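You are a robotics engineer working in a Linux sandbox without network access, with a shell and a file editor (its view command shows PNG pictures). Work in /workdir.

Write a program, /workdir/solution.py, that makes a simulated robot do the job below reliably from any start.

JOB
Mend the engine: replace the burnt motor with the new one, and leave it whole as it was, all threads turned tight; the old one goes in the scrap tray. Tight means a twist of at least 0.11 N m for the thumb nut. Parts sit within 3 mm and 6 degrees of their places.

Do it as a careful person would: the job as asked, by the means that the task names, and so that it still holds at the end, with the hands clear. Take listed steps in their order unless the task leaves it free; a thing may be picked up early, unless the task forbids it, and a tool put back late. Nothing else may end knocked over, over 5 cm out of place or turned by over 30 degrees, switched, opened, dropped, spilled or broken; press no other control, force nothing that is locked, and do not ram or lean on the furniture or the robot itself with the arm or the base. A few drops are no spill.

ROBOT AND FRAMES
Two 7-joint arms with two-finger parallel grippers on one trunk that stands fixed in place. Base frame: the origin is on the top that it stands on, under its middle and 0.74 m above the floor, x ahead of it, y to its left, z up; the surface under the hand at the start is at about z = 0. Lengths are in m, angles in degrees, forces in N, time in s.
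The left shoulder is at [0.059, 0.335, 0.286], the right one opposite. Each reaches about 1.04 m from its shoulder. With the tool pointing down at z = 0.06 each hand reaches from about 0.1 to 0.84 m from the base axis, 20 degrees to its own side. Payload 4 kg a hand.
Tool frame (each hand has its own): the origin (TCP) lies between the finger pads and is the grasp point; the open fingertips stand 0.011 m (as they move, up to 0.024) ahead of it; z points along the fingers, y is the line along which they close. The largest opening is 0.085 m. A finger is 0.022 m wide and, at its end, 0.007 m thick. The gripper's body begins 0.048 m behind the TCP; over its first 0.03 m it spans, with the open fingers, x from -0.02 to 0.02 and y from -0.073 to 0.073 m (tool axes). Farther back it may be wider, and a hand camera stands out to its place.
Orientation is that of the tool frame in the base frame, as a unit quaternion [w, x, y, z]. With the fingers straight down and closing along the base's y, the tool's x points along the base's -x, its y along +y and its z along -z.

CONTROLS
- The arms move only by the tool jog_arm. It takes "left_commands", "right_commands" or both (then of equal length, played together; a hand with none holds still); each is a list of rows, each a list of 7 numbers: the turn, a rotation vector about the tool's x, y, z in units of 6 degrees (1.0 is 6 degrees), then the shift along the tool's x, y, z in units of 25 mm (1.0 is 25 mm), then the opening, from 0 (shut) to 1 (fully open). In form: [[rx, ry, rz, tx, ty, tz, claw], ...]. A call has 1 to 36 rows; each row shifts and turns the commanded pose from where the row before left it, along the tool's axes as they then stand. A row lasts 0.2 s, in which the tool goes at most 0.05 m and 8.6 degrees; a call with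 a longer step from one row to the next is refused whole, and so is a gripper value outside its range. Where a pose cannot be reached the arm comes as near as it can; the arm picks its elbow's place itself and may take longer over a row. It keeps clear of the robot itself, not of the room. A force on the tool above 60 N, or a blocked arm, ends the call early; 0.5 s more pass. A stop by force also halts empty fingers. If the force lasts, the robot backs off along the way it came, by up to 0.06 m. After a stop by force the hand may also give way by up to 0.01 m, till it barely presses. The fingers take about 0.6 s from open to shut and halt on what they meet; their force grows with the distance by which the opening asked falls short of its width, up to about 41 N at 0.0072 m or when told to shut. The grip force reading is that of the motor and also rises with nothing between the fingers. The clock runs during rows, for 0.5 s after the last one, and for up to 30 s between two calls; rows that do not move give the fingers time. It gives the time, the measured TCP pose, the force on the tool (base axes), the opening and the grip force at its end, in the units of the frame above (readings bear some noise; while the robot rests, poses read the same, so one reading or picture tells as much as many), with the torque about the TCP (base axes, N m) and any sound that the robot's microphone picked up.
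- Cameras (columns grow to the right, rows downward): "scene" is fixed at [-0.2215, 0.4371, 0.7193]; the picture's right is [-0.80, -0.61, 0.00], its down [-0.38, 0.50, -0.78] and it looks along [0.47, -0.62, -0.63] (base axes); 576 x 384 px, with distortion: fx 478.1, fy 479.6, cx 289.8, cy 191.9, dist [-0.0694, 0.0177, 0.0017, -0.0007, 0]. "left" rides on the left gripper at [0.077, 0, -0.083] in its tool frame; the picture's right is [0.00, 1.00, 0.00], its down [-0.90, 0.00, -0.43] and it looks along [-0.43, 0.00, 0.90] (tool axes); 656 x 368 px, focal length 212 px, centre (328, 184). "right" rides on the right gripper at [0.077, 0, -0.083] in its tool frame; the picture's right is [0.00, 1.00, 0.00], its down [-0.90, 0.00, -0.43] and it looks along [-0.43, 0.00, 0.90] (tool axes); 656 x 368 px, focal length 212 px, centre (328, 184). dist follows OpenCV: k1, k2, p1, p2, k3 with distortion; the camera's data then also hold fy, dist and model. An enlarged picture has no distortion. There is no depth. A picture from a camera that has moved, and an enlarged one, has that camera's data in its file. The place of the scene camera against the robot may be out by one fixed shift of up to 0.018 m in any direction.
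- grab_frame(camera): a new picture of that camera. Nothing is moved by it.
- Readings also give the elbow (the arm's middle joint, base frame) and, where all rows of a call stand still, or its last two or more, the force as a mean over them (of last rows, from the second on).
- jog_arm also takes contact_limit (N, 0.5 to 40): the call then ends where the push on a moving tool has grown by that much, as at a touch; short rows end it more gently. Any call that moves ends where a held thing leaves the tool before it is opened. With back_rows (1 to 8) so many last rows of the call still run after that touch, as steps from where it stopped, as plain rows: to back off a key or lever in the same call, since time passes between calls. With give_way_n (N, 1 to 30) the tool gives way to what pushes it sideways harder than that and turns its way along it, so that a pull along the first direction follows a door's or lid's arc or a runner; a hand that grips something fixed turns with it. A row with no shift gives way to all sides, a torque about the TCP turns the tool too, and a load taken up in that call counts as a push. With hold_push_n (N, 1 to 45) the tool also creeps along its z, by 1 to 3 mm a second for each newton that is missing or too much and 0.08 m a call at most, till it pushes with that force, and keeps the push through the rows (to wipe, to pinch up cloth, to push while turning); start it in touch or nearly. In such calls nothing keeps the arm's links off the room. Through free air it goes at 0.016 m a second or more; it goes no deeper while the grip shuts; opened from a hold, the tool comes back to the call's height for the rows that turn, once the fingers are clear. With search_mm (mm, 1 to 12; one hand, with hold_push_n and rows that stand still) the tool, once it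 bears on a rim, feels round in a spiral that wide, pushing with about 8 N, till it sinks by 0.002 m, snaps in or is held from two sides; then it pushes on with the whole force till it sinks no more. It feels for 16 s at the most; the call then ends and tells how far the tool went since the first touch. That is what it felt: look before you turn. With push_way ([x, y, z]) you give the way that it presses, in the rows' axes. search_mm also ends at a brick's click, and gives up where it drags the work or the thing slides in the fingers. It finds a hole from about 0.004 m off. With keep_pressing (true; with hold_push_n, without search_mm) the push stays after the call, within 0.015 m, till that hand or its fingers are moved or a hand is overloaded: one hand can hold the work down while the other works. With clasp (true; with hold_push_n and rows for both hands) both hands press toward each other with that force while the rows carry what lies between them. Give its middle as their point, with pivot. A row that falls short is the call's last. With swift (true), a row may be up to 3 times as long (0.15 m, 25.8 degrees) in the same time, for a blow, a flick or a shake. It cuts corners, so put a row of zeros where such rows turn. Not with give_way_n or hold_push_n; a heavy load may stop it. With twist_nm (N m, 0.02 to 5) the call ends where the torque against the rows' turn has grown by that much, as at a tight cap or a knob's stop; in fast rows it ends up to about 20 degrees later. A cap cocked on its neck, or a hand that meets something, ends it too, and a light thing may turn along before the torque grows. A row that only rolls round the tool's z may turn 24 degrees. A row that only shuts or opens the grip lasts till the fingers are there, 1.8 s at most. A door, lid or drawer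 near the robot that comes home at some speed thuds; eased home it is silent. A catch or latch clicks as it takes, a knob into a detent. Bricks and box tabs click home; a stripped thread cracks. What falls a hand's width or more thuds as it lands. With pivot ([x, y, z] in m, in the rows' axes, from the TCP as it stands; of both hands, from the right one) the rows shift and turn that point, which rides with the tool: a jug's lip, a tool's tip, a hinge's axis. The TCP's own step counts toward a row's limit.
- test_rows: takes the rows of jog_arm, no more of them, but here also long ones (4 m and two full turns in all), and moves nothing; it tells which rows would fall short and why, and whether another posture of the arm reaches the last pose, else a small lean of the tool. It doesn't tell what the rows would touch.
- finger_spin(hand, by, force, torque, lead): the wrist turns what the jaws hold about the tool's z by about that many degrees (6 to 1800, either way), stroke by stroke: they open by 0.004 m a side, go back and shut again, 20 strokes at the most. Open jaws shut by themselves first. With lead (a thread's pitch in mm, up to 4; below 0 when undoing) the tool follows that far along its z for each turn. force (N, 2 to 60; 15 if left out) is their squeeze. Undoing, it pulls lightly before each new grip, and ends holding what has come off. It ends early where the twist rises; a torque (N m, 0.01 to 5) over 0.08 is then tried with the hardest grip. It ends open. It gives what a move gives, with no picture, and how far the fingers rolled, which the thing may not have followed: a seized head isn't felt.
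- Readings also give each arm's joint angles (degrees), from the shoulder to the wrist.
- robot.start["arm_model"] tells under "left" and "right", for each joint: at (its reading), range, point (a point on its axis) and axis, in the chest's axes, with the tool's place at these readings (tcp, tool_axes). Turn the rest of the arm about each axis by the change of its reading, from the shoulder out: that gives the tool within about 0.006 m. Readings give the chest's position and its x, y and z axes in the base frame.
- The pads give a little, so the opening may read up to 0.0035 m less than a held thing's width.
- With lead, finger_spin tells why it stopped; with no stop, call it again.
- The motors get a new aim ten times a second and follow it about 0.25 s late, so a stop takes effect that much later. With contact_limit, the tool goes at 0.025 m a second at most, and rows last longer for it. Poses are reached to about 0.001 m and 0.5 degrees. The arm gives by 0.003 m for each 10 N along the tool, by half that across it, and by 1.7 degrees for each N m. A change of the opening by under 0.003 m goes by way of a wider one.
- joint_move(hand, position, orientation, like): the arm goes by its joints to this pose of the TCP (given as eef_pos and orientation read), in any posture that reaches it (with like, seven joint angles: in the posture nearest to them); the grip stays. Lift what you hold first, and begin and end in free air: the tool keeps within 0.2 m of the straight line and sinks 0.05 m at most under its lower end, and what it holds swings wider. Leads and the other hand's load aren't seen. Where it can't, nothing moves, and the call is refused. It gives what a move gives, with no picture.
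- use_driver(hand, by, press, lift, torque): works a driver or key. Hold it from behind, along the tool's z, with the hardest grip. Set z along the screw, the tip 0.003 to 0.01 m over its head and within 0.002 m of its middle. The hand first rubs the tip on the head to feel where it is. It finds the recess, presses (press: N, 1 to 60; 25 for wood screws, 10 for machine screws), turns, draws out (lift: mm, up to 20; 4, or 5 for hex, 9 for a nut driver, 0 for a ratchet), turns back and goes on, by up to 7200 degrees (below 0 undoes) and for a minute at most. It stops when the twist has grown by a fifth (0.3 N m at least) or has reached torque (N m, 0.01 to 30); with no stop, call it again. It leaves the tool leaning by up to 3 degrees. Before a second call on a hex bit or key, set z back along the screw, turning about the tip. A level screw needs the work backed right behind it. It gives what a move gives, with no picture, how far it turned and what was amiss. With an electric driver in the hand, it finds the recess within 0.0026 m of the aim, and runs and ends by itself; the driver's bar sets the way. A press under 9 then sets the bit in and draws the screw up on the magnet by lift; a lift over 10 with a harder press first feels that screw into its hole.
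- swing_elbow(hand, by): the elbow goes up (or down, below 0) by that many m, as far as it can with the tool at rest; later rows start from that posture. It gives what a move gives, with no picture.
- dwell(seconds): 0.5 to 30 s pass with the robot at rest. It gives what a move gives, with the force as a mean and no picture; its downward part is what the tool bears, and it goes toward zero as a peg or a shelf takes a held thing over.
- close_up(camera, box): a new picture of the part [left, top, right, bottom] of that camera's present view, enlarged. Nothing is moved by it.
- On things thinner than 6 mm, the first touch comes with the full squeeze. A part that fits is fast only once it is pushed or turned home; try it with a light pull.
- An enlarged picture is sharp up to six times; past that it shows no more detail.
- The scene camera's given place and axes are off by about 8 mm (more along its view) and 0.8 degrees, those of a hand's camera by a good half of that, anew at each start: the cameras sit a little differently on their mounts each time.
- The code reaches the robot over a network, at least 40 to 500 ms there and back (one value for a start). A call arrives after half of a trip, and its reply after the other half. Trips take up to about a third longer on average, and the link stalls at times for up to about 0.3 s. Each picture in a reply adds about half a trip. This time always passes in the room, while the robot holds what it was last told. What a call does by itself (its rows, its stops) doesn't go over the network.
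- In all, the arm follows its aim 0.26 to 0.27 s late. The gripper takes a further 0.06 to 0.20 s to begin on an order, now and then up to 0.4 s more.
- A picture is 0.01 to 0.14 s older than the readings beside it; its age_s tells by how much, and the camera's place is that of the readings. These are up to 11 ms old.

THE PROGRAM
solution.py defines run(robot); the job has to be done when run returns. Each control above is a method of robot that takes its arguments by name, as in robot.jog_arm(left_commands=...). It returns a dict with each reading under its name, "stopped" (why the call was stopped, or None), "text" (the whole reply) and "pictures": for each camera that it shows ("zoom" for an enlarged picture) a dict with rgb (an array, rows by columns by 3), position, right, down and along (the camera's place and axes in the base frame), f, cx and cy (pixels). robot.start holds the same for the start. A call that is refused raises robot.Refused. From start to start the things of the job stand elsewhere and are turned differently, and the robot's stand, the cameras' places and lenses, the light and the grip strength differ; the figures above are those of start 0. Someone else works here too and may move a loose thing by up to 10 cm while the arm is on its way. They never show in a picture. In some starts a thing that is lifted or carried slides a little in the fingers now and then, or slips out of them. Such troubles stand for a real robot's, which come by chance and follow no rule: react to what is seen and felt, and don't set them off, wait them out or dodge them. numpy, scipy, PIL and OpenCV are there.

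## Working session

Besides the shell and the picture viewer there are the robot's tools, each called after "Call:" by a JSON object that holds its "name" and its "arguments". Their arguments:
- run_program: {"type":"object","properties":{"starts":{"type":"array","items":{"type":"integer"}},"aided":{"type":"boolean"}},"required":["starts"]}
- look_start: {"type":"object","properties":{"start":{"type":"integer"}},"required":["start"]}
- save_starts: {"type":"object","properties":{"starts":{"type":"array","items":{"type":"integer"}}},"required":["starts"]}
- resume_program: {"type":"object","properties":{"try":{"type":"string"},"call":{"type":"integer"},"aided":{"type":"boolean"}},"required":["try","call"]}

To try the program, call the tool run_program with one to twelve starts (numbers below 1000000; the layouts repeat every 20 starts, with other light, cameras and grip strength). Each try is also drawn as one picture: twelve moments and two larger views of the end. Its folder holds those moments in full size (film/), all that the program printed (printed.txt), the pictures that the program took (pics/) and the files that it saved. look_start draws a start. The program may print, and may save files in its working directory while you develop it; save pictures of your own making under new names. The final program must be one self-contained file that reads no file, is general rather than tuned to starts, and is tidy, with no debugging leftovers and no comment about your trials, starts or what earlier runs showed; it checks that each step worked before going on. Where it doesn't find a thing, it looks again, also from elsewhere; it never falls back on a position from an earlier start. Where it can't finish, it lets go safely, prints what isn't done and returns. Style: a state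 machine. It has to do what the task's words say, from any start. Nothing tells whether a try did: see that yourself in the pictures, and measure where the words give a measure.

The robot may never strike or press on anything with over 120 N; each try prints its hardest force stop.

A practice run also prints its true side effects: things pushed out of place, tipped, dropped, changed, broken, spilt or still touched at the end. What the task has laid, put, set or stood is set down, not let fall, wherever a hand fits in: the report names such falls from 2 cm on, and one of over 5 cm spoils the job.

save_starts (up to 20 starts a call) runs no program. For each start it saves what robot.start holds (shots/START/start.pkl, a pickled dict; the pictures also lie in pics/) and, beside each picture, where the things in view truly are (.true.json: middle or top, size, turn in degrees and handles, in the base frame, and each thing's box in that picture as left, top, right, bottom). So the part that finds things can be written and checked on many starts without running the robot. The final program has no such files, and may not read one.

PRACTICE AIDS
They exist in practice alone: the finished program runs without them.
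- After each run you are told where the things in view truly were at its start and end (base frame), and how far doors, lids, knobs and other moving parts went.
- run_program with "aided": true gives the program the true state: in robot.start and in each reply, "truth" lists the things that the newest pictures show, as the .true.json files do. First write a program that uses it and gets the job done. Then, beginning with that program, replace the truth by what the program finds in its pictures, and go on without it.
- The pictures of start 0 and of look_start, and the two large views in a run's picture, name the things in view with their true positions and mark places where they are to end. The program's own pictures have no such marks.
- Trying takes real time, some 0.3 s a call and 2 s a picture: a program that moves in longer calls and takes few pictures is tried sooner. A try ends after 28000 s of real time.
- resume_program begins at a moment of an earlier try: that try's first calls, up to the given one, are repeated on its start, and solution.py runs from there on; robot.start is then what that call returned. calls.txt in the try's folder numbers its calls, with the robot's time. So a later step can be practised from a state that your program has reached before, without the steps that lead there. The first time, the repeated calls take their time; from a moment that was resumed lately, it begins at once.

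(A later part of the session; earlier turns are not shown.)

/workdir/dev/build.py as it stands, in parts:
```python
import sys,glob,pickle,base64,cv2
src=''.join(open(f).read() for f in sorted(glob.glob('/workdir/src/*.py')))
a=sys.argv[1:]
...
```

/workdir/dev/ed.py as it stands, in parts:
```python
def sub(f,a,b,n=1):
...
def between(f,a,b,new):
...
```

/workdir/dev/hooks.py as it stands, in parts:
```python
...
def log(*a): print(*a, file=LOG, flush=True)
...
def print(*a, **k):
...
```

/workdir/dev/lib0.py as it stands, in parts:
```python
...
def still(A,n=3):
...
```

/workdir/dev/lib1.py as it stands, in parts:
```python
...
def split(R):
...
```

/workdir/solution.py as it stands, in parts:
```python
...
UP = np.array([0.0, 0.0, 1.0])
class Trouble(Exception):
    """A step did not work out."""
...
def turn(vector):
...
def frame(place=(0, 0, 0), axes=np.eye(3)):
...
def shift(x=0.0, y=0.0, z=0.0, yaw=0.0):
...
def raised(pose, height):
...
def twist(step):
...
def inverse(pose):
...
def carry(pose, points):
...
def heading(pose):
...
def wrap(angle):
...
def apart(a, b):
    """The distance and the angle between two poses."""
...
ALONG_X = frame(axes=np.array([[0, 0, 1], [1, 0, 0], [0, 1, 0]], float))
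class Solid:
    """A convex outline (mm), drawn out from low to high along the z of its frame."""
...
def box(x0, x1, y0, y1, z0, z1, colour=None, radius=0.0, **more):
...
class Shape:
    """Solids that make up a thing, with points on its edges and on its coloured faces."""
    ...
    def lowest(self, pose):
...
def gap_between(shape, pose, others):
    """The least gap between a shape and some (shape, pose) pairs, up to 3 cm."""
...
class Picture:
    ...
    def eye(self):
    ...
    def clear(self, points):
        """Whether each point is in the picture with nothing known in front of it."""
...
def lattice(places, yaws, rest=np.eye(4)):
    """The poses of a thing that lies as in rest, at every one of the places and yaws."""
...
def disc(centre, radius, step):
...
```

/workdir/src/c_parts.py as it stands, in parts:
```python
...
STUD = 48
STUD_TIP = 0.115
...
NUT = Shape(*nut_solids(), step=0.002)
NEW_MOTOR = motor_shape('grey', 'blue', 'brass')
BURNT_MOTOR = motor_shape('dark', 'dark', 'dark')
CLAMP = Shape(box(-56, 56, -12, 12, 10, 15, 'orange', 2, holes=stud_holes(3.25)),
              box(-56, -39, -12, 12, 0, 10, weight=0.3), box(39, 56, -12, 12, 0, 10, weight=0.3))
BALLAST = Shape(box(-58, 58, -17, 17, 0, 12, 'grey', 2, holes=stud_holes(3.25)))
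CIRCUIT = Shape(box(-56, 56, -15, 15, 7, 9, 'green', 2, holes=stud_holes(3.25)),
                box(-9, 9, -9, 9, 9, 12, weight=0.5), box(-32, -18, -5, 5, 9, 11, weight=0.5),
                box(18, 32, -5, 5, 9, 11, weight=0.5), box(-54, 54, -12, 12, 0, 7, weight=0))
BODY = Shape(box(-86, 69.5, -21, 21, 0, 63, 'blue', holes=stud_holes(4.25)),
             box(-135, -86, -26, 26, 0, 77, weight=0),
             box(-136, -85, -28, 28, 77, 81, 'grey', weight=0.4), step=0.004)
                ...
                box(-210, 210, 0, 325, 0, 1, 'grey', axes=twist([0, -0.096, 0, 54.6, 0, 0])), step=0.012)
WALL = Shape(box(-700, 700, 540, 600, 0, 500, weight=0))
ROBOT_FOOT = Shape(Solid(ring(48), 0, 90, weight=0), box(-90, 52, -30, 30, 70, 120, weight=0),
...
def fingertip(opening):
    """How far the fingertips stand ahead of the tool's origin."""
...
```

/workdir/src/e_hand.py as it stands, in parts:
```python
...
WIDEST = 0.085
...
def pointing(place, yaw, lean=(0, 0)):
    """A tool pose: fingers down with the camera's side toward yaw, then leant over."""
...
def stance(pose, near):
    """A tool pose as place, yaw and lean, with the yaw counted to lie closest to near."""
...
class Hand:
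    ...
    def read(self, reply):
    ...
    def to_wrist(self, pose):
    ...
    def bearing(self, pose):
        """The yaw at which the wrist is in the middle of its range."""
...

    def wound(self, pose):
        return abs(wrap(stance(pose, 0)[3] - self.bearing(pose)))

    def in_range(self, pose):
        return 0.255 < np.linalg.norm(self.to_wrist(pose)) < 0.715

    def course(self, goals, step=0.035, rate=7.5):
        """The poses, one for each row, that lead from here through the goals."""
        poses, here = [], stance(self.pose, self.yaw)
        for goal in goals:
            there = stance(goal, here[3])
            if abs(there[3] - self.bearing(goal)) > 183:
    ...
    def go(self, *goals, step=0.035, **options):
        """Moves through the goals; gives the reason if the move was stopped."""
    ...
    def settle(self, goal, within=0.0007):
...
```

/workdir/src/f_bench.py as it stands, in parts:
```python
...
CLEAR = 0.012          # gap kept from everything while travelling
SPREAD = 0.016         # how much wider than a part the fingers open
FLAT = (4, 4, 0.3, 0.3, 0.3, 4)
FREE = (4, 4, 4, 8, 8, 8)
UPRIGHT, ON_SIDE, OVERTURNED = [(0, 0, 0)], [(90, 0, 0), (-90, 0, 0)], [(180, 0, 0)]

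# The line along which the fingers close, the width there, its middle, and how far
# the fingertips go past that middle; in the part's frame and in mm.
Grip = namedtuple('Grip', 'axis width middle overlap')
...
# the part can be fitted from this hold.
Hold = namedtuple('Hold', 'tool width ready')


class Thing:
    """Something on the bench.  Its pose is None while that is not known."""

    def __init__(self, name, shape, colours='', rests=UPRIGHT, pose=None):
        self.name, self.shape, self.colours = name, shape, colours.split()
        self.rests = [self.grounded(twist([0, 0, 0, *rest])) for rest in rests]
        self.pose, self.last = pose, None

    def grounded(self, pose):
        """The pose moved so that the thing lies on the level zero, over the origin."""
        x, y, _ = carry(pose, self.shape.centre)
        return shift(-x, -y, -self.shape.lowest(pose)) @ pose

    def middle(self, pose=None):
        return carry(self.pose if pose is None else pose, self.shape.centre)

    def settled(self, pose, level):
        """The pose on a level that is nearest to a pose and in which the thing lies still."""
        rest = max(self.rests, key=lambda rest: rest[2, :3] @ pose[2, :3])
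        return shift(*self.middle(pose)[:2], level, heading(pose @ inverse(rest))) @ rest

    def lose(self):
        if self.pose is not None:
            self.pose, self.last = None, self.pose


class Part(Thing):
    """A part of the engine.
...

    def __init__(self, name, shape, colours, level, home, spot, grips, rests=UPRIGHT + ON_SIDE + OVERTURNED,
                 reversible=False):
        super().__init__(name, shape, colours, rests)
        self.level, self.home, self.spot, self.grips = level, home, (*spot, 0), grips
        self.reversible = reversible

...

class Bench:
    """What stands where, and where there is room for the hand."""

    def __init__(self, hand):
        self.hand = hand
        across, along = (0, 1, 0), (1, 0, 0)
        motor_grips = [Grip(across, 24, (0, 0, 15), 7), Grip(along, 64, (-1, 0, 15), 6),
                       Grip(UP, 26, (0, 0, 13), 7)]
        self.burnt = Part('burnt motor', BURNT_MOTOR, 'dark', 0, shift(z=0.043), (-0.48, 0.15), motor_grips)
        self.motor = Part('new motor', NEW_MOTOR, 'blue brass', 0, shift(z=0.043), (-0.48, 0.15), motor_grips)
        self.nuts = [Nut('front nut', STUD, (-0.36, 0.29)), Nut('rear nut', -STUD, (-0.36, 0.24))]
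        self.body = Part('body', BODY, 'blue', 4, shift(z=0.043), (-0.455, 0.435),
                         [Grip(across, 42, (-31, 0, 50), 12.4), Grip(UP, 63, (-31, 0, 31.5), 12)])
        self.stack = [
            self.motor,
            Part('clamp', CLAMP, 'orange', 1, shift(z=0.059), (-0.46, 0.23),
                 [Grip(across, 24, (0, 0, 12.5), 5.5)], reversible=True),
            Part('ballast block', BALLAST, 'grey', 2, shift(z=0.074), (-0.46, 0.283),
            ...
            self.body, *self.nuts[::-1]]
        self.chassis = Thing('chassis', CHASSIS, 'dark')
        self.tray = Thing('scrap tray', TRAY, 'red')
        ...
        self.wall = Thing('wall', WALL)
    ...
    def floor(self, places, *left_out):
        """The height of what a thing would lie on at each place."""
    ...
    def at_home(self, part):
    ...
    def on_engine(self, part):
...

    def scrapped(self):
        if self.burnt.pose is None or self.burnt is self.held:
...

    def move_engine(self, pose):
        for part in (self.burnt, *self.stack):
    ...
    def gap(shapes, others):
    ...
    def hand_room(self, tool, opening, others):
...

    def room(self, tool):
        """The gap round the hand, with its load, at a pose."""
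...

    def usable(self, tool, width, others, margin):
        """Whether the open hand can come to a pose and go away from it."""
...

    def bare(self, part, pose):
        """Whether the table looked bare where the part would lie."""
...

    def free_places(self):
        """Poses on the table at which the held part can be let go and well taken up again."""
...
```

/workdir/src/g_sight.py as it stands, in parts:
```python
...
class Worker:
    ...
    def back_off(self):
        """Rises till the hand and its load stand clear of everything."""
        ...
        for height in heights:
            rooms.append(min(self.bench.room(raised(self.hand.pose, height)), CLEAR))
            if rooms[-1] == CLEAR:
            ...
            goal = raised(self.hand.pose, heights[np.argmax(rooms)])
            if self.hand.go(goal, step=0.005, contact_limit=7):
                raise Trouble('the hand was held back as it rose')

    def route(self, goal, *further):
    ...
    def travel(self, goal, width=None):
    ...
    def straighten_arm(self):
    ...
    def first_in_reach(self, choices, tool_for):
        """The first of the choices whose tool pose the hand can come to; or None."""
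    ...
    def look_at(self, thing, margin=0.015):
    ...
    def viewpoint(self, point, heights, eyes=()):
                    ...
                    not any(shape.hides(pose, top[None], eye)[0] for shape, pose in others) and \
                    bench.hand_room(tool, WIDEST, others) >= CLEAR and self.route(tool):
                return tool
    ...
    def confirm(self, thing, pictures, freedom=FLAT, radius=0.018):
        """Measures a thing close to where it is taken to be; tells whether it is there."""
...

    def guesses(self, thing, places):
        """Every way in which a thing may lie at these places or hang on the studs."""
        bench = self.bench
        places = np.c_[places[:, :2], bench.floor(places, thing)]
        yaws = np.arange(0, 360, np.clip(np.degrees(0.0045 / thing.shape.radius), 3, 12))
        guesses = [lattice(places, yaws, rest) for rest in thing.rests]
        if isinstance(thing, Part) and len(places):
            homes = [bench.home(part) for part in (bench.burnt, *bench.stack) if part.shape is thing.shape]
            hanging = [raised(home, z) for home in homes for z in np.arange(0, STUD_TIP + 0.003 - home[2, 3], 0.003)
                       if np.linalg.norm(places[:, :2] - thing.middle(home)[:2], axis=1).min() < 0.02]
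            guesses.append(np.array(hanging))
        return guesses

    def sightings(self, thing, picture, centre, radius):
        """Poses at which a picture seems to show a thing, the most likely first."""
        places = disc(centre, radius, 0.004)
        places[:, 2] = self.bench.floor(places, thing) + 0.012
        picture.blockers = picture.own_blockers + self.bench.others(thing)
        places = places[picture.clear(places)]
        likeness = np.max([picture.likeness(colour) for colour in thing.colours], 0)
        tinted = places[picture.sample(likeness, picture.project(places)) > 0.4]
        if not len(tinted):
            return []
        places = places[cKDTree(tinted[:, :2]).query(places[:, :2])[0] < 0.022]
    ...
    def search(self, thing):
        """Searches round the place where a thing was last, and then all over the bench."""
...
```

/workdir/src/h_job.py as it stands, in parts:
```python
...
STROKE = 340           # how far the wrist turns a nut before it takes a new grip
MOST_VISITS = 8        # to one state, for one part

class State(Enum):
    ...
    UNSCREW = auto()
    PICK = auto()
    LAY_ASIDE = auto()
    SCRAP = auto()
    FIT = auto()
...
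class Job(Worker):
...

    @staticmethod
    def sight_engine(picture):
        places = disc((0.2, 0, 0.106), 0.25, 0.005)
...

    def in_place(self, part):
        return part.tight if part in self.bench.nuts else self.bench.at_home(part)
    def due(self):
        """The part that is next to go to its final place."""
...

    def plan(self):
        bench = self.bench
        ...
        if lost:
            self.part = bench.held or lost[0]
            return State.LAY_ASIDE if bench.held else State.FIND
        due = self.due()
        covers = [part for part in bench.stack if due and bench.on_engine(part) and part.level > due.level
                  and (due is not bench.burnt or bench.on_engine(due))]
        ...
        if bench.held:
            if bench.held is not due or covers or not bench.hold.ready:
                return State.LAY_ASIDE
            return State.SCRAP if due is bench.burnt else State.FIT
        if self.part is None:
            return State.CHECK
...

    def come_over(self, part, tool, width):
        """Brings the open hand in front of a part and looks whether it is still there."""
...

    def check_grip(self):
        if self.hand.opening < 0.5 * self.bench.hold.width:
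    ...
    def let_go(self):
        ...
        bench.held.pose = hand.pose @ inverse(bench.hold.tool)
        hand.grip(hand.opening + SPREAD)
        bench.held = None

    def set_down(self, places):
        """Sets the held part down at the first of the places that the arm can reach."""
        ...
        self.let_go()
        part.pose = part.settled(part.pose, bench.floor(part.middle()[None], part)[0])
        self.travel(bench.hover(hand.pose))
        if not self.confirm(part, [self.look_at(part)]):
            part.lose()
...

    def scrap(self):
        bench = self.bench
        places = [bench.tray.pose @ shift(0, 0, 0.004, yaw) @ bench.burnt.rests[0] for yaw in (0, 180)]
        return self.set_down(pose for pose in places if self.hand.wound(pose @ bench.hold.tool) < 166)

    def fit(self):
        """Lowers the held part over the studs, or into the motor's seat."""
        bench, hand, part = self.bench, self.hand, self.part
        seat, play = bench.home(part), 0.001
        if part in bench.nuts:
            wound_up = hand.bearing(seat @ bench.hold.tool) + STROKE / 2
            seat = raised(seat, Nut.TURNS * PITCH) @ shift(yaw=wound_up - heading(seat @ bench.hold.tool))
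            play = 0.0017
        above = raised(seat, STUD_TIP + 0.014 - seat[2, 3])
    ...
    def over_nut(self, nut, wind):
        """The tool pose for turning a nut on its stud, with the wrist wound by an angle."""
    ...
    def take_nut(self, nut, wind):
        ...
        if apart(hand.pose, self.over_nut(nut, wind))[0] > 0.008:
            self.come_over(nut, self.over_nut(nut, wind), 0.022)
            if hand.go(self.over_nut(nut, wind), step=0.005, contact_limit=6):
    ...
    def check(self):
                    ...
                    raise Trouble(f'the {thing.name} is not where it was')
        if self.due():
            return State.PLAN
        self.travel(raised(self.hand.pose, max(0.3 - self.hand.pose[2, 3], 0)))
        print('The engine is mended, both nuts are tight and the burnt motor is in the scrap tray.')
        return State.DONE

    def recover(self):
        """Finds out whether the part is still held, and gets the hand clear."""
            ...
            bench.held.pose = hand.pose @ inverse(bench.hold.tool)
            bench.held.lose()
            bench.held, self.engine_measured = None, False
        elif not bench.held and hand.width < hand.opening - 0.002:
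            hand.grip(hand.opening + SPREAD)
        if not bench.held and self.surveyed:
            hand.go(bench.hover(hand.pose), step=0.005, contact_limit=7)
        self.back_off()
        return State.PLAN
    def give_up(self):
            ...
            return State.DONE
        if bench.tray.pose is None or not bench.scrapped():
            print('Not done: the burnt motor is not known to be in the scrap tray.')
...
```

View /workdir/dev/m1.png

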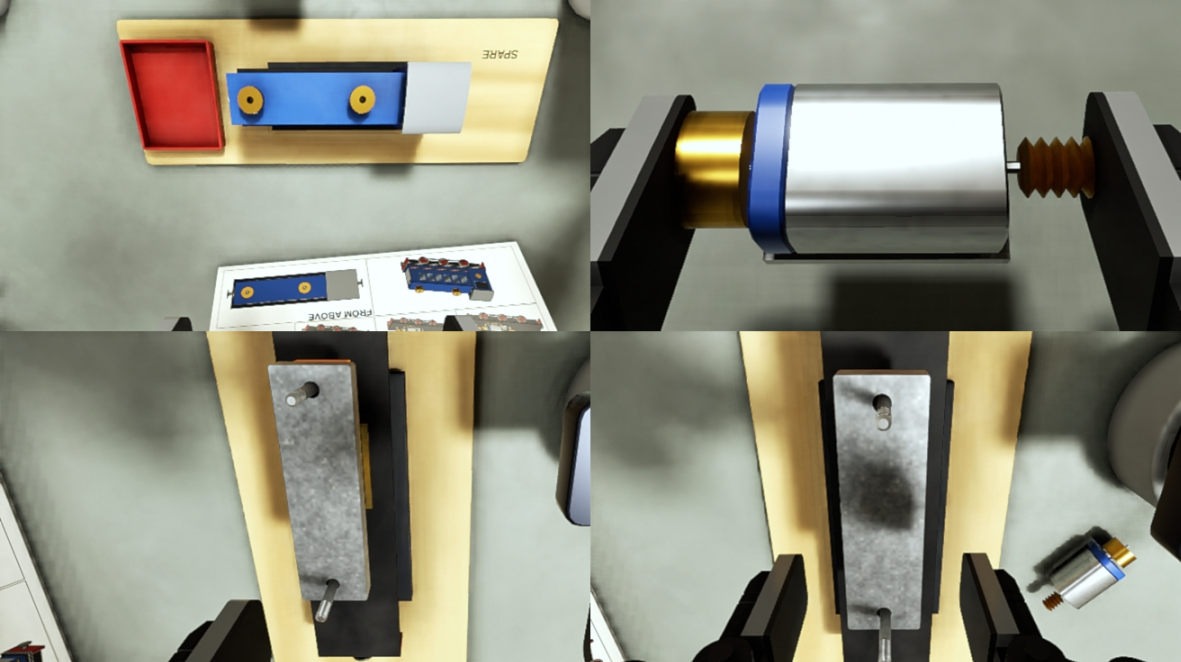

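```bash
cd /workdir; python3 - <<'E'
import re,glob,collections
for f in sorted(glob.glob('runs/01[45]*/log.txt')):
    out=[]
    for l in open(f):
        m=re.search(r'#(\d+) .* l .*at \[(.*?)\] \[(.*?)\].*q\[(.*?)\]',l)
        if m:
            q=eval(m[4])
            if abs(q[1])>72: out.append(f"#{m[1]}:{q[1]},{q[2]} L{max(abs(float(v)) for v in m[3].split()[1:]):.0f}")
    if out: print(f[5:-8],len(out),out[::max(1,len(out)//5)][:6])
E
for s in 16 9; do echo == $s; grep -n -m1 -B14 "no place to set" runs/015_start$s/log.txt | grep -v "^[0-9]*-    #" | cut -c1-230; done; echo; grep -v "^    " runs/015_start10/log.txt | sed -n '/DROP ballast/,$p' | grep -v "confirm chassis\|RECOVER\|check_hold\|HELD" | cut -c1-175 | head -50
```

```text
015_start10 4 ['#521:74,57 L50', '#522:76,57 L51', '#523:76,57 L51', '#526:74,58 L51']
015_start13 5 ['#279:73,60 L50', '#285:75,59 L50', '#286:76,58 L50', '#287:76,58 L50', '#290:74,60 L50']
015_start18 6 ['#348:90,87 L50', '#350:92,85 L50', '#351:93,84 L50', '#352:93,84 L50', '#353:89,86 L50', '#355:82,78 L50']
== 16
487-  FIT confirm chassis pics [570, 574] n 76 marks [0.56, 0.24, 0.2] [179.4  48.1  62.6] yaw -89.2 tilt 0.4 | ERR [ 0.4 -0.9  0.6] true yaw -89.0 tilt 0 cpu 0.5
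488-PICK rear nut #574 t 875.0
490-  FIT confirm rear nut pics [578] n 110 marks [0.7, 0.69, 0.69] [345.  215.    8.5] yaw -155.3 tilt 180.0 | ERR [ 0.  -1.   0.5] true yaw -144.0 tilt 180 cpu 0.2
497-  HOLD 0.022 False [ 5.1  0.  -9.7] [-180.    0.    0.]
498-LAY_ASIDE rear nut #584 t 889.3
499:!! LAY_ASIDE, rear nut: there is no place to set it down
== 9
232-  FIT sightings burnt motor pics [244] n 463872 marks [0.45, 0.38, 0.37, 0.28] [ 166.1 -210.6   27.2] yaw -71.8 tilt 0.0 | ERR [ 1.1 -3.6 -6.8] true yaw -75.0 tilt 29 cpu 7.2
235-  FIT inspect burnt motor pics [248, 252] n 14016 marks [0.6, 0.4, 0.38, 0.33] [ 165.1 -206.5   33.4] yaw -74.2 tilt 25.7 | ERR [ 0.1  0.5 -0.6] true yaw -75.0 tilt 29 cpu 1.6
236-PICK burnt motor #252 t 454.4
238-  FIT confirm burnt motor pics [256] n 328 marks [0.7, 0.7, 0.7] [ 165.3 -206.6   33.4] yaw -74.6 tilt 25.8 | ERR [ 0.3  0.4 -0.6] true yaw -75.0 tilt 29 cpu 0.2
243-  HOLD 0.024 False [-6.7  0.  30.9] [  0.   0. -25.]
244-LAY_ASIDE burnt motor #260 t 469.4
245:!! LAY_ASIDE, burnt motor: there is no place to set it down

!! STAGED DROP ballast block near [180.  19. 129.]
!! PICK, ballast block: the hand was held back as it rose
  HOLD 0.034 True [ 0.5  0.  25.1] [ 0.  0. -0.]
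FIND ballast block #239 t 386.9
  FIT sightings ballast block pics [243] n 1008285 marks [0.93, 0.93, 0.89, 0.66] [180.   19.2  80. ] yaw -90.7 tilt 0.2 | ERR [0.  0.2 0. ] true yaw -91.0 tilt 0 cpu 14.7
  FIT inspect ballast block pics [247, 251] n 12425 marks [0.9, 0.9, 0.9, 0.9] [180.   18.7  80.8] yaw -90.6 tilt 0.1 | ERR [-0.  -0.3  0.8] true yaw -91.0 tilt 0 cpu 1.3
PICK ballast block #251 t 407.1
  FIT confirm ballast block pics [255] n 328 marks [0.95, 0.95, 0.58] [180.2  19.1  80.8] yaw -90.6 tilt 0.2 | ERR [0.2 0.1 0.8] true yaw -91.0 tilt 0 cpu 0.2
  HOLD 0.034 True [ 0.8  0.  25.5] [ 0.  0. -0.]
LAY_ASIDE ballast block #259 t 418.6
!! STAGED DROP ballast block near [187.  46. 157.]
!! LAY_ASIDE, ballast block: the hand did not get there (staged: the held thing left the tool)
FIND ballast block #265 t 426.0
  FIT sightings ballast block pics [269] n 975305 marks [0.89, 0.88, 0.52, 0.51] [232.7  29.   14.7] yaw 98.5 tilt 0.2 | ERR [-0.3 -0.  -7.3] true yaw -82.0 tilt 163 cpu 14.2
  FIT inspect ballast block pics [273, 277] n 12410 marks [0.81, 0.81, 0.43, 0.39] [233.1  29.   22.3] yaw -81.4 tilt 16.1 | ERR [0.1 0.  0.3] true yaw -82.0 tilt 163 cpu 1.0
PICK clamp #277 t 446.8
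  FIT confirm clamp pics [281] n 328 marks [0.88, 0.88, 0.88] [179.3  19.6  66.8] yaw -90.5 tilt 0.1 | ERR [ 0.3 -0.4 -0.2] true yaw -91.0 tilt 0 cpu 0.2
  HOLD 0.024 True [-0.4  0.  30.9] [ 0.  0. -0.]
LAY_ASIDE clamp #285 t 458.4
!! STAGED DROP clamp near [363. 388.  85.]
!! LAY_ASIDE, clamp: it has slipped out of the fingers
FIND clamp #291 t 468.2
  FIT sightings clamp pics [295] n 590652 marks [0.95, 0.95, 0.82, 0.82] [348.8 375.3   7.6] yaw -113.0 tilt 0.0 | ERR [ 0.8 -0.7 -0.4] true yaw -113.0 tilt 0 cpu 8.8
  FIT inspect clamp pics [299, 303] n 23652 marks [0.88, 0.88, 0.88, 0.76] [348.6 375.7   7.6] yaw 67.0 tilt 0.1 | ERR [ 0.6 -0.3 -0.4] true yaw -113.0 tilt 0 cpu 1.7
PICK burnt motor #303 t 483.2
  FIT confirm burnt motor pics [307] n 328 marks [0.66, 0.66, 0.2] [179.   17.5  55.9] yaw -89.5 tilt 0.1 | ERR [ 0.   0.5 -0.1] true yaw -90.0 tilt 0 cpu 0.2
  HOLD 0.024 True [ 0.7  0.  31.9] [ 0.  0. -0.]
SCRAP burnt motor #312 t 498.2
!! STAGED DROP burnt motor near [179.  16. 146.]
!! SCRAP, burnt motor: the hand did not get there (staged: the held thing left the tool)
FIND burnt motor #318 t 505.2
  FIT sightings burnt motor pics [322] n 751130 marks [0.36, 0.31, 0.3, 0.28] [196.3  -5.9  56. ] yaw -89.8 tilt 179.8 | ERR [ 17.3 -22.9  -0. ] true yaw -89.0 tilt 0 cpu 11.9
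  FIT inspect burnt motor pics [326, 330] n 14042 marks [0.36, 0.36, 0.35, 0.27] [196.4  -1.1  53.1] yaw -91.4 tilt 165.4 | ERR [ 17.4 -18.1  -2.9] true yaw -89.0 tilt 0 cpu 1
PICK burnt motor #330 t 527.2
  FIT confirm burnt motor pics [334] n 328 marks [0.1, 0.09, 0.08] [195.8   1.   53.1] yaw -93.8 tilt 165.4 | ERR [ 16.8 -16.   -2.9] true yaw -89.0 tilt 0 cpu 0.2
!! PICK, burnt motor: it is not where it was
FIND burnt motor #336 t 535.3
  FIT sightings burnt motor pics [340] n 797210 marks [0.37, 0.34, 0.24, 0.2] [180.4  16.1  58.4] yaw -90.0 tilt 179.9 | ERR [ 1.4 -0.9  2.4] true yaw -89.0 tilt 0 cpu 11.0
  FIT inspect burnt motor pics [344, 348] n 14042 marks [0.56, 0.5, 0.48, 0.45] [179.6  17.4  57.6] yaw -89.7 tilt 0.6 | ERR [0.6 0.4 1.6] true yaw -89.0 tilt 0 cpu 1.5
PICK burnt motor #348 t 556.5
  FIT confirm burnt motor pics [352] n 328 marks [0.64, 0.64, 0.14] [179.2  17.7  56.3] yaw -89.3 tilt 0.3 | ERR [0.2 0.7 0.3] true yaw -89.0 tilt 0 cpu 0.2
  HOLD 0.024 True [ 0.   0.  32.6] [ 0.  0. -0.]
SCRAP burnt motor #357 t 568.4
!! SCRAP, burnt motor: the hand was held back as it rose
FIND burnt motor #361 t 573.2
  FIT sightings burnt motor pics [365] n 773210 marks [0.37, 0.35, 0.25, 0.25] [182.8  19.1  57.4] yaw 83.8 tilt 90.1 | ERR [3.8 1.1 1.4] true yaw -90.0 tilt 0 cpu 11.0
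  FIT inspect burnt motor pics [369, 374] n 14042 marks [0.53, 0.45, 0.45, 0.44] [178.4  17.2  55.5] yaw -89.0 tilt 3.3 | ERR [-0.6 -0.8 -0.5] true yaw -90.0 tilt 0 cpu 1.6
PICK burnt motor #374 t 591.1
  FIT confirm burnt motor pics [378] n 328 marks [0.64, 0.64, 0.19] [178.6  17.8  56.2] yaw -89.6 tilt 0.2 | ERR [-0.4 -0.2  0.2] true yaw -90.0 tilt 0 cpu 0.2
  HOLD 0.024 True [-0.2  0.  32.5] [ 0.  0. -0.]
```

```bash
cd /workdir; cp -r src dev/src_v15; cat dev/ed.py; cat > dev/e1.py <<'E'
exec(open('/workdir/dev/ed.py').read())
C,H,B,S,J=['/workdir/src/'+n for n in ('c_parts.py','e_hand.py','f_bench.py','g_sight.py','h_job.py')]
sub(C,"""WALL = Shape(""","""LEAFLET_ZONE = Shape(Solid([[-120, 0], [115, 0], [115, 285], [85, 285]], -230, 230, axes=ALONG_X, weight=0))
ENGINE_ZONE = Shape(box(-145, 85, -35, 35, 0, 175, weight=0))
WALL = Shape(""")
sub(H,"""    def wound(self, pose):
        return abs(wrap(stance(pose, 0)[3] - self.bearing(pose)))

    def in_range(self, pose):
        return 0.255 < np.linalg.norm(self.to_wrist(pose)) < 0.715
""","""    def in_range(self, pose):
        return 0.255 < np.linalg.norm(self.to_wrist(pose)) < 0.715

    def handy(self, pose):
        \"\"\"Whether the arm comes to a pose with its elbow up and its wrist not wound too far.\"\"\"
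        *_, yaw, lean_x, lean_y = stance(pose, 0)
        return self.in_range(pose) and abs(wrap(yaw - self.bearing(pose))) < 166 - np.hypot(lean_x, lean_y)
""")
sub(B,"""SPREAD = 0.016         # how much wider than a part the fingers open
""","""CRUISE = 0.045         # height at which a load is carried where nothing is in the way
SPREAD = 0.016         # how much wider than a part the fingers open
NARROW = 0.007         # the same where there is little room
""")
sub(B,"""UPRIGHT, ON_SIDE, OVERTURNED = [(0, 0, 0)], [(90, 0, 0), (-90, 0, 0)], [(180, 0, 0)]
""","""UPRIGHT, ON_SIDE, OVERTURNED = [(0, 0, 0)], [(90, 0, 0), (-90, 0, 0)], [(180, 0, 0)]
ON_END, TIPPING = [(0, -90, 0), (0, 90, 0)], [(0, -76, 0), (0, 76, 0)]
""")
between(B,"class Thing:","    def grounded(self","""class Thing:
    \"\"\"Something on the bench.  Its pose is None while that is not known.

    rests are the ways in which it can lie, grouped by the number of times that it then
    has to be turned over to stand upright.
    \"\"\"

    def __init__(self, name, shape, colours='', rests=(UPRIGHT,), pose=None):
        self.name, self.shape, self.colours = name, shape, colours.split()
        self.rests = [Rest(self.grounded(twist([0, 0, 0, *rotation])), steps)
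                      for steps, group in enumerate(rests) for rotation in group]
        self.pose, self.last = pose, None

""")
sub(B,"""Hold = namedtuple('Hold', 'tool width ready')
""","""Hold = namedtuple('Hold', 'tool width ready')
Rest = namedtuple('Rest', 'pose steps')
""")
between(B,"    def settled(self","    def lose(self","""    def rest_near(self, pose):
        return max(self.rests, key=lambda rest: rest.pose[2, :3] @ pose[2, :3])

    def settled(self, pose, level):
        \"\"\"The pose on a level that is nearest to a pose and in which the thing lies still.\"\"\"
        rest = self.rest_near(pose).pose
        return shift(*self.middle(pose)[:2], level, heading(pose @ inverse(rest))) @ rest

""")
between(B,"    def __init__(self, name, shape, colours, level","class Bench:","""    def __init__(self, name, shape, colours, level, home, spot, grips, rests, reversible=False):
        super().__init__(name, shape, colours, rests)
        self.level, self.home, self.spot, self.grips = level, home, (*spot, 0), grips
        self.reversible = reversible
        self.fallen = False

    def can_fit_from(self, grip):
        return grip is self.grips[0]

    def setting(self, tool):
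        \"\"\"How the part is set down most nearly upright from a hold.

        Gives a cost, the rest that it comes to, and its pose as the fingers open.
        \"\"\"
        ways = []
        for rest in self.rests:
            hand = rest.pose @ tool
            pitch = np.degrees(np.arctan2(hand[2, 0], -hand[2, 2]))
            excess = pitch - np.clip(pitch, -35 if hand[2, 3] < 0.055 else -52, 52)
            cost = 90 * rest.steps + abs(excess) + 9 * max(abs(excess) - 15, 0) + 900 * max(abs(hand[2, 1]) - 0.2, 0)
            ways.append((cost, rest, -excess * hand[:3, 1]))
        cost, rest, tipping = min(ways, key=lambda way: way[0])
        return cost, rest, self.grounded(frame(axes=turn(tipping)) @ rest.pose)

    def holds(self, pose):
        \"\"\"The ways to hold the part as it lies, with their costs, the most useful first.\"\"\"
        ways = []
        for grip in self.grips:
            axis, middle = np.array(grip.axis, float), np.array(grip.middle) / 1000
            top = UP if abs(axis[2]) < 0.5 else np.array([1.0, 0, 0])
            backs = Rotation.from_rotvec(np.radians(np.arange(0, 360, 5))[:, None] * axis).apply(top)
            for back, side in product(backs[backs @ pose[2, :3] > 0.62], (-1, 1)):
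                axes = np.c_[np.cross(back, side * axis), side * axis, -back]
                ready = self.can_fit_from(grip) and back[2] > 0.999
                cost = 0 if ready else 100 + self.setting(frame(middle, axes))[0]
                cost += 20 * (1 - back @ pose[2, :3]) + 300 * abs(middle - self.shape.centre)[0] + (side > 0)
                ways.append((cost, grip, frame(middle, axes), ready))
        for cost, grip, tool, ready in sorted(ways, key=lambda way: way[0]):
            width, slant = grip.width / 1000, (pose @ tool)[2, 0]
            offsets = (0, 0.005, -0.005, *([0.009 * np.sign(slant)] if abs(slant) > 0.4 else []))
            for along, overlap in product(offsets, grip.overlap / 1000 - np.array([0, 0.002, 0.004, 0.006])):
                if overlap > 0.0019:
                    yield cost, Hold(tool @ shift(along, 0, overlap - fingertip(width)), width, ready)


class Nut(Part):
    TURNS = 6.1

    def __init__(self, name, x, spot):
        grips = [Grip(turn((0, 0, yaw))[1], 22, (0, 0, 11), 9) for yaw in range(0, 180, 30)]
        super().__init__(name, NUT, 'brass', 5, shift(x / 1000, 0, 0.106), spot,
                         grips + [Grip(UP, 16, (0, 0, 8), 7)], (UPRIGHT, ON_SIDE[:1], OVERTURNED))
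        self.turns, self.tight = self.TURNS, False

    def can_fit_from(self, grip):
        return grip is not self.grips[-1]


def bar_grips(width, z, overlap):
    return [Grip((0, 1, 0), width, (x, 0, z), overlap) for x in (0, 22, -22, 42, -42)]


""")
between(B,"        self.burnt = Part(","        self.chassis = Thing","""        self.burnt = Part('burnt motor', BURNT_MOTOR, 'dark', 0, shift(z=0.043), (-0.48, 0.15), motor_grips,
                          [UPRIGHT + ON_SIDE + OVERTURNED])
        self.motor = Part('new motor', NEW_MOTOR, 'blue brass', 0, shift(z=0.043), (-0.48, 0.15), motor_grips,
                          (UPRIGHT, ON_SIDE, OVERTURNED))
        self.nuts = [Nut('front nut', STUD, (-0.36, 0.29)), Nut('rear nut', -STUD, (-0.36, 0.24))]
        self.body = Part('body', BODY, 'blue', 4, shift(z=0.043), (-0.455, 0.435),
                         [Grip(across, 42, (-31, 0, 50), 12.4), Grip(across, 42, (-31, 0, 13), 12.4),
                          Grip(UP, 63, (-31, 17, 31.5), 12), Grip(UP, 63, (-31, -17, 31.5), 12)],
                         (UPRIGHT, ON_END[:1], ON_SIDE + OVERTURNED))
        self.stack = [
            self.motor,
            Part('clamp', CLAMP, 'orange', 1, shift(z=0.059), (-0.46, 0.23),
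                 [*bar_grips(24, 12.5, 5.5), Grip(UP, 5, (0, 0, 12.5), 4)],
                 (UPRIGHT, ON_END, ON_SIDE + OVERTURNED), reversible=True),
            Part('ballast block', BALLAST, 'grey', 2, shift(z=0.074), (-0.46, 0.283),
                 [*bar_grips(34, 6, 4), Grip(UP, 12, (0, 0, 6), 4)],
                 (UPRIGHT, ON_END, ON_SIDE[:1]), reversible=True),
            Part('circuit board', CIRCUIT, 'green', 3, shift(z=0.086), (-0.46, 0.34),
                 bar_grips(30, 8, 6), (UPRIGHT, TIPPING, OVERTURNED), reversible=True),
            self.body, *self.nuts[::-1]]
""")
between(B,"    def scrapped(self):","    def move_engine","""    def in_tray(self, part):
        if part.pose is None or self.tray.pose is None or part is self.held:
            return False
        x, y, z = carry(inverse(self.tray.pose), part.middle())
        return abs(x) < 0.033 and abs(y) < 0.042 and z < 0.022

    def in_place(self, part):
        \"\"\"Whether a part has been put where it is to end.\"\"\"
        if part in self.nuts:
            return part.tight
        return not part.fallen and (self.in_tray(part) if part is self.burnt else self.at_home(part))

    def laid(self, part, pose):
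        return part.settled(pose, self.floor(part.middle(pose)[None], part)[0])

""")
between(B,"    def room(self, tool):","    @staticmethod\n    def hover","""    def zones(self):
        \"\"\"Spaces that the hand keeps out of where it can: the body may have come down askew on the studs.\"\"\"
        return [(LEAFLET_ZONE, self.leaflet.pose)] + [(ENGINE_ZONE, self.chassis.pose)] * (self.body.pose is None)

    def room(self, tool, others):
        \"\"\"The gap round the hand, with its load, at a pose.\"\"\"
        least = self.hand_room(tool, max(self.hand.opening, self.hand.width), others)
        if self.held:
            least = min(least, self.gap([(self.held.shape, tool @ inverse(self.hold.tool))], others))
        return least

    def ways(self, goal):
        \"\"\"Ways to a tool pose, as lists of poses; the shortest first, and with a load the lowest.\"\"\"
        start, direct = self.hand.pose, self.hand.course([goal])
        halfway = direct[len(direct) // 2][:3, :3]

        def ends(level):
            return [[raised(end, level - end[2, 3])] if level > end[2, 3] + 0.005 else [] for end in (start, goal)]

        def cost(poses):
            places = np.array([pose[:3, 3] for pose in (start, *poses)])
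            heights = (places[1:, 2] + places[:-1, 2]) / 2
            return np.linalg.norm(np.diff(places, axis=0), axis=1) @ (1 + 8 * heights * bool(self.held))

        ways, highest = [[goal]], max(start[2, 3], goal[2, 3])
        levels = [highest] + [z for z in (0.14, 0.2, 0.27, 0.38) if z > highest]
        if self.held:
            cruise = CRUISE + max(end[2, 3] - self.held.shape.lowest(end @ inverse(self.hold.tool))
                                  for end in (start, goal))
            first, last = ends(cruise)
            ways += [[*first, raised(pose, cruise - pose[2, 3]), *last, goal] for pose in direct[1:-1:2]]
            levels.append(cruise)
        for level in levels:
            first, last = ends(level)
            ways.append([*first, *last, goal])
            for gate in product((0.2, 0.28, 0.36), (0.1, 0.25, 0.38, 0.5)):
                middle = frame((*gate, level), halfway)
                ways += [[middle, goal]] + [[*first, middle, *last, goal]] * bool(first or last)
        return sorted(ways, key=cost)

    def routes(self, goal):
        \"\"\"Those ways to a tool pose that are clear.\"\"\"
        groups = [self.others(), *([zone] for zone in self.zones())]
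        margins = [min(CLEAR, self.room(self.hand.pose, group), self.room(goal, group)) - 0.002 for group in groups]
        for poses in self.ways(goal):
            course = self.hand.course(poses, 0.02)
            if all(self.hand.in_range(pose) for pose in course[2:]) and \\
                    all(self.room(pose, group) >= margin for pose in course[3::6] + course
                        for group, margin in zip(groups, margins)):
                yield poses

""")
between(B,"    def usable(self","    def bare(self","""    def usable(self, tool, opening, others, margin):
        \"\"\"Whether the hand can come to a pose and go away from it.\"\"\"
        hover = self.hover(tool)
        return self.hand.handy(tool) and self.hand.in_range(hover) and all(
            self.hand_room(tool + (hover - tool) * share, opening, others) >= margin
            for share in (0, 0.25, 0.5, 0.75, 1))

    def free_holds(self, part, pose, dearest=np.inf, spread=SPREAD, margin=0.0012, without=None):
        \"\"\"The holds for which there is room, the most useful first.\"\"\"
        others = self.others(part, without)
        for cost, hold in part.holds(pose):
            if cost > dearest:
                return
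            tool = pose @ hold.tool
            if self.usable(tool, hold.width + spread, others + [(part.shape, pose)], margin) and \\
                    self.hand_room(tool, hold.width, others) >= margin - 0.002 and \\
                    self.hand_room(part.setting(hold.tool)[2] @ hold.tool, hold.width, []) >= margin:
                yield hold

    def neighbour_in_the_way(self, part):
        \"\"\"A loose part that keeps the fingers from a part; or None.\"\"\"
        loose = [other for other in (self.burnt, *self.stack)
                 if other is not part and other.pose is not None and not self.at_home(other)
                 and np.linalg.norm(other.middle() - part.middle()) < 0.22]
        return next((other for other in loose if any(self.free_holds(part, part.pose, without=other))
                     and any(self.free_holds(other, other.pose, spread=NARROW))), None)

    def drags(self, part):
        \"\"\"Where the shut fingers can press on a part, and the shift that brings it into the open.\"\"\"
        others, middle = self.others(part), part.middle()
        top = (*middle[:2], part.shape.top(part.pose, middle[None])[0] + fingertip(0))
        lifted = raised(part.pose, 0.002)
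        wedged = min(gap_between(part.shape, lifted, others), 0) - 0.0005
        for distance, way in product((0.03, 0.05, 0.07), range(0, 360, 45)):
            step = turn((0, 0, heading(self.board.pose) + way))[:, 0] * distance
            stages = [shift(*step * share) for share in (0.1, 0.3, 0.6, 1)]
            end = self.laid(part, stages[-1] @ part.pose)
            if all(gap_between(part.shape, stage @ lifted, others) >= wedged for stage in stages) and \\
                    gap_between(part.shape, raised(end, 0.002), others) >= 0 and any(self.free_holds(part, end)):
                for yaw in range(0, 360, 45):
                    tool = pointing(top, heading(self.board.pose) + yaw)
                    if all(self.usable(stage @ tool, 0, others, 0.002) for stage in (np.eye(4), *stages)):
                        yield tool, step

""")
s=open(B).read(); s=s[:s.index("    def free_places(self):")]+'''    def can_let_go(self, pose, others):
        tool, opening = pose @ self.hold.tool, self.hold.width + SPREAD
        return self.usable(tool, opening, others, min(0.0012, self.hand_room(tool, opening, []) - 0.0005))

    def free_places(self):
        """Poses on the table at which the held part can be let go; first those where it is well taken up."""
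        part, others = self.held, self.others()
        _, rest, lying = part.setting(self.hold.tool)
        spot, awkward = carry(self.board.pose, part.spot) * (1, 1, 0), []
        places = sorted(disc(spot, 0.2, 0.015), key=lambda place: np.linalg.norm(place - spot))
        for place, yaw in product(places, (0, 180, 90, -90)):
            site = shift(*place, yaw=heading(self.board.pose) + yaw)
            pose = site @ rest.pose
            if self.bare(part, pose) and gap_between(part.shape, pose, others) >= 0.02 and \\
                    self.can_let_go(site @ lying, others):
                if any(self.free_holds(part, pose, 99 + max(90 * rest.steps - 40, 0))):
                    yield site @ lying
                else:
                    awkward.append(site @ lying)
            if len(awkward) > 80:
                break
        yield from awkward

    def tray_places(self):
        """Poses in the scrap tray at which the held part can be let go."""
        lying, others = self.held.setting(self.hold.tool)[2], self.others()
        poses = [self.tray.pose @ shift(0, 0, 0.004, yaw) @ lying for yaw in (0, 180, 90, -90)]
        return [pose for pose in poses if self.can_let_go(pose, others)]
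'''
open(B,'w').write(s)

sub(S,"self.bench.room(raised(self.hand.pose, height))","self.bench.room(raised(self.hand.pose, height), self.bench.others())")
sub(S,"""            if self.hand.go(goal, step=0.005, contact_limit=7):
                raise Trouble('the hand was held back as it rose')
""","""            stopped = self.hand.go(goal, step=0.005, contact_limit=7)
            if stopped:
                raise Trouble(f'the hand did not rise ({stopped})')

    def withdraw(self):
        self.hand.go(self.bench.hover(self.hand.pose), step=0.005, contact_limit=7)
""")
sub(S,"if hand.in_range(tool) and hand.wound(tool) < 166 and \\","if hand.handy(tool) and \\")
sub(S,"bench.hand_room(tool, WIDEST, others) >= CLEAR","bench.hand_room(tool, WIDEST, others + bench.zones()) >= CLEAR")
between(S,"    def guesses(self","    def sightings(self","""    def guesses(self, thing, places):
        \"\"\"Every way in which a thing may lie at these places, or hang or perch on the studs.\"\"\"
        bench = self.bench
        places = np.c_[places[:, :2], bench.floor(places, thing)]
        yaws = np.arange(0, 360, np.clip(np.degrees(0.0045 / thing.shape.radius), 3, 12))
        guesses = [lattice(places, yaws, rest.pose) for rest in thing.rests
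                   if abs(rest.pose[2, 0]) < 0.5 or rest is thing.rest_near(thing.last)]
        for part in (part for part in bench.stack + [bench.burnt] if part.shape is thing.shape):
            home = bench.home(part)
            if np.linalg.norm(places[:, :2] - thing.middle(home)[:2], axis=1).min() < 0.04:
                lifts = np.arange(0, STUD_TIP + 0.003 - home[2, 3], 0.003)
                guesses.append(np.array([raised(home, lift) for lift in lifts]))
                guesses += self.perches(part, lifts[::2]) if 0 < part.level < 5 else []
        return guesses

    def perches(self, part, lifts):
        \"\"\"Poses of a part that has come down askew on the studs.\"\"\"
        home = self.bench.home(part)
        places = np.vstack([disc(part.middle(home) + lift * UP, 0.021, 0.005) for lift in lifts])
        return [lattice(places, heading(home) + np.arange(-12, 13, 3),
                        twist([0, 0, 0, 0, pitch, 0]) @ shift(*-part.shape.centre)) for pitch in range(-24, 25, 6)]

""")

sub(J,"MOST_VISITS = 8        #","MOST_VISITS = 14       #")
sub(J,"    PICK = auto()\n","    PICK = auto()\n    MAKE_ROOM = auto()\n")
between(J,"    def in_place(self, part):","    def plan(self):","""    def unfinished(self):
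        \"\"\"The parts that have yet to go to their final places, in their order.\"\"\"
        return [part for part in (self.bench.burnt, *self.bench.stack) if not self.bench.in_place(part)]

""")
sub(J,"        due = self.due()\n","        due = next(iter(self.unfinished()), None)\n")
sub(J,"""            if bench.held is not due or covers or not bench.hold.ready:
                return State.LAY_ASIDE
            return State.SCRAP if due is bench.burnt else State.FIT
""","""            if bench.held is bench.burnt:
                return State.SCRAP
            return State.FIT if bench.held is due and bench.hold.ready and not covers else State.LAY_ASIDE
""")
between(J,"    def come_over(self","    def check_grip(self","""    def come_over(self, part, tool, opening):
        \"\"\"Brings the hand in front of a part and looks whether it is still there.\"\"\"
        self.travel(self.bench.hover(tool), opening)
        if not self.confirm(part, [self.look_at(part)]):
            part.lose()
            raise Trouble('it is not where it was')

    def pick(self):
        self.straighten_arm()
        return self.take(SPREAD, 0.0012) or self.take(NARROW, 0.0005) or State.MAKE_ROOM

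    def take(self, spread, margin):
        \"\"\"Picks the part up with the fingers spread so far; gives None if there is no room for that.\"\"\"
        bench, hand, part = self.bench, self.hand, self.part
        before = part.pose
        hold = self.first_in_reach(bench.free_holds(part, before, spread=spread, margin=margin),
                                   lambda hold: before @ hold.tool)
        if hold is None:
            return None
        self.come_over(part, before @ hold.tool, hold.width + spread)
        if apart(before, part.pose)[0] > 0.005:
            return State.PLAN
        tool = part.pose @ hold.tool
        if hand.go(tool, step=0.005, contact_limit=6):
            self.shunned.append(tool)
            part.lose()
            raise Trouble('the fingers met something on the way in')
        hand.settle(tool, 0.001)
        hand.grip(0)
        if abs(hand.opening + 0.001 - hold.width) > 0.0035:
            hand.grip(hold.width + spread)
            self.shunned.append(tool)
            part.lose()
            raise Trouble('the fingers did not close on it')
        x, _, z = (inverse(tool) @ hand.pose)[:3, 3]
        self.engine_measured &= not bench.on_engine(part)
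        bench.held, bench.hold = part, hold._replace(tool=hold.tool @ shift(x, 0, z))
        self.back_off()
        self.check_grip()
        return State.PLAN

    def make_room(self):
        \"\"\"Takes away what lies beside a part, or else drags the part into the open.\"\"\"
        bench, hand, part = self.bench, self.hand, self.part
        neighbour = bench.neighbour_in_the_way(part)
        if neighbour:
            self.part = neighbour
            return State.PICK
        drag = None
        if self.visits[State.MAKE_ROOM, part] % 3 and not bench.on_engine(part):
            drag = self.first_in_reach(bench.drags(part), lambda drag: drag[0])
        if drag is None:
            if self.take(NARROW, -0.004):
                return State.PLAN
            part.fallen = False
            part.lose()
            raise Trouble('there is no way to take hold of it')
        tool, step = drag
        self.come_over(part, tool, 0)
        if hand.go(raised(tool, -0.008), step=0.003, contact_limit=4):
            hand.go(shift(*step) @ hand.pose, step=0.002, hold_push_n=6)
            part.pose = shift(*step) @ part.pose
        self.withdraw()
        part.lose()
        return State.PLAN

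""")
sub(J,"""        hand.grip(hand.opening + SPREAD)
        bench.held = None
""","""        hand.grip(hand.opening + SPREAD)
        bench.held.fallen, bench.held = False, None
""")
sub(J,"""        part.pose = part.settled(part.pose, bench.floor(part.middle()[None], part)[0])
        self.travel(bench.hover(hand.pose))
""","""        part.pose = bench.laid(part, part.pose)
        self.withdraw()
""")
between(J,"    def scrap(self):","    def fit(self):","""    def scrap(self):
        bench = self.bench
        places = bench.tray_places()
        if not places:
            return State.LAY_ASIDE
        self.travel(raised(places[0], 0.08) @ bench.hold.tool)
        self.check_grip()
        if not self.confirm(bench.tray, [self.look_at(bench.tray)]):
            bench.tray.lose()
            raise Trouble('the scrap tray is not where it was')
        return self.set_down(bench.tray_places())

""")
sub(J,"self.come_over(nut, self.over_nut(nut, wind), 0.022)","self.come_over(nut, self.over_nut(nut, wind), 0.022 + SPREAD)")
sub(J,"        if self.due():\n","        if self.unfinished():\n")
sub(J,"""            bench.held.lose()
            bench.held, self.engine_measured = None, False
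""","""            bench.held.lose()
            bench.held.fallen, bench.held, self.engine_measured = True, None, False
""")
sub(J,"            hand.go(bench.hover(hand.pose), step=0.005, contact_limit=7)\n","            self.withdraw()\n")
between(J,"        if bench.tray.pose is None or not bench.scrapped():","        return State.DONE\n\n    def put_straight","""        for part in self.unfinished():
            print(f'Not done: the {part.name} is not known to be {"scrapped" if part is bench.burnt else "fitted"}.')
""")
sub(J,"""            self.part = bench.held or lost[0]
            return State.LAY_ASIDE if bench.held else State.FIND""","""            self.part = bench.held or lost[0]
            return State.LAY_ASIDE if bench.held else State.FIND""")
E
python3 dev/e1.py && python3 dev/build.py && python3 -m pyflakes solution.py 2>&1 | head; grep -n "wound\|scrapped()\|\.rests" src/*.py | cut -c1-150
```

```text
def sub(f,a,b,n=1):
    f='/workdir/'+f; s=open(f).read(); assert s.count(a)==n,(f,a,s.count(a)); open(f,'w').write(s.replace(a,b))
def between(f,a,b,new):
    f='/workdir/'+f; s=open(f).read(); assert s.count(a)==1,(f,a,s.count(a)); i=s.index(a); j=s.index(b,i+1) if b else len(s); open(f,'w').write(s[:i]+new+s[j:])
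src/e_hand.py:49:    def wound(self, pose):
src/f_bench.py:24:        self.rests = [self.grounded(twist([0, 0, 0, *rest])) for rest in rests]
src/f_bench.py:37:        rest = max(self.rests, key=lambda rest: rest[2, :3] @ pose[2, :3])
src/f_bench.py:67:        for rest in self.rests:
src/f_bench.py:225:        return self.hand.wound(tool) < 166 and self.hand.in_range(tool) and self.hand.in_range(hover) and all(
src/g_sight.py:96:            if hand.in_range(tool) and hand.wound(tool) < 166 and \
src/g_sight.py:138:        guesses = [lattice(places, yaws, rest) for rest in thing.rests]
src/h_job.py:116:        if not bench.scrapped():
src/h_job.py:251:        places = [bench.tray.pose @ shift(0, 0, 0.004, yaw) @ bench.burnt.rests[0] for yaw in (0, 180)]
src/h_job.py:252:        return self.set_down(pose for pose in places if self.hand.wound(pose @ bench.hold.tool) < 166)
src/h_job.py:259:            wound_up = hand.bearing(seat @ bench.hold.tool) + STROKE / 2
src/h_job.py:260:            seat = raised(seat, Nut.TURNS * PITCH) @ shift(yaw=wound_up - heading(seat @ bench.hold.tool))
src/h_job.py:294:        """The tool pose for turning a nut on its stud, with the wrist wound by an angle."""
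src/h_job.py:412:        if bench.tray.pose is None or not bench.scrapped():Traceback (most recent call last):
  File "/workdir/dev/e1.py", line 3, in <module>
    sub(C,"""WALL = Shape(""","""LEAFLET_ZONE = Shape(Solid([[-120, 0], [115, 0], [115, 285], [85, 285]], -230, 230, axes=ALONG_X, weight=0))
    ~~~^^^^^^^^^^^^^^^^^^^^^^^^^^^^^^^^^^^^^^^^^^^^^^^^^^^^^^^^^^^^^^^^^^^^^^^^^^^^^^^^^^^^^^^^^^^^^^^^^^^^^^^^^^^^^^^^^^^^^^^^^^^^^^^^^^^^^^
    ENGINE_ZONE = Shape(box(-145, 85, -35, 35, 0, 175, weight=0))
    ^^^^^^^^^^^^^^^^^^^^^^^^^^^^^^^^^^^^^^^^^^^^^^^^^^^^^^^^^^^^^
    WALL = Shape(""")
    ^^^^^^^^^^^^^^^^^
  File "<string>", line 2, in sub
FileNotFoundError: [Errno 2] No such file or directory: '/workdir//workdir/src/c_parts.py'
```

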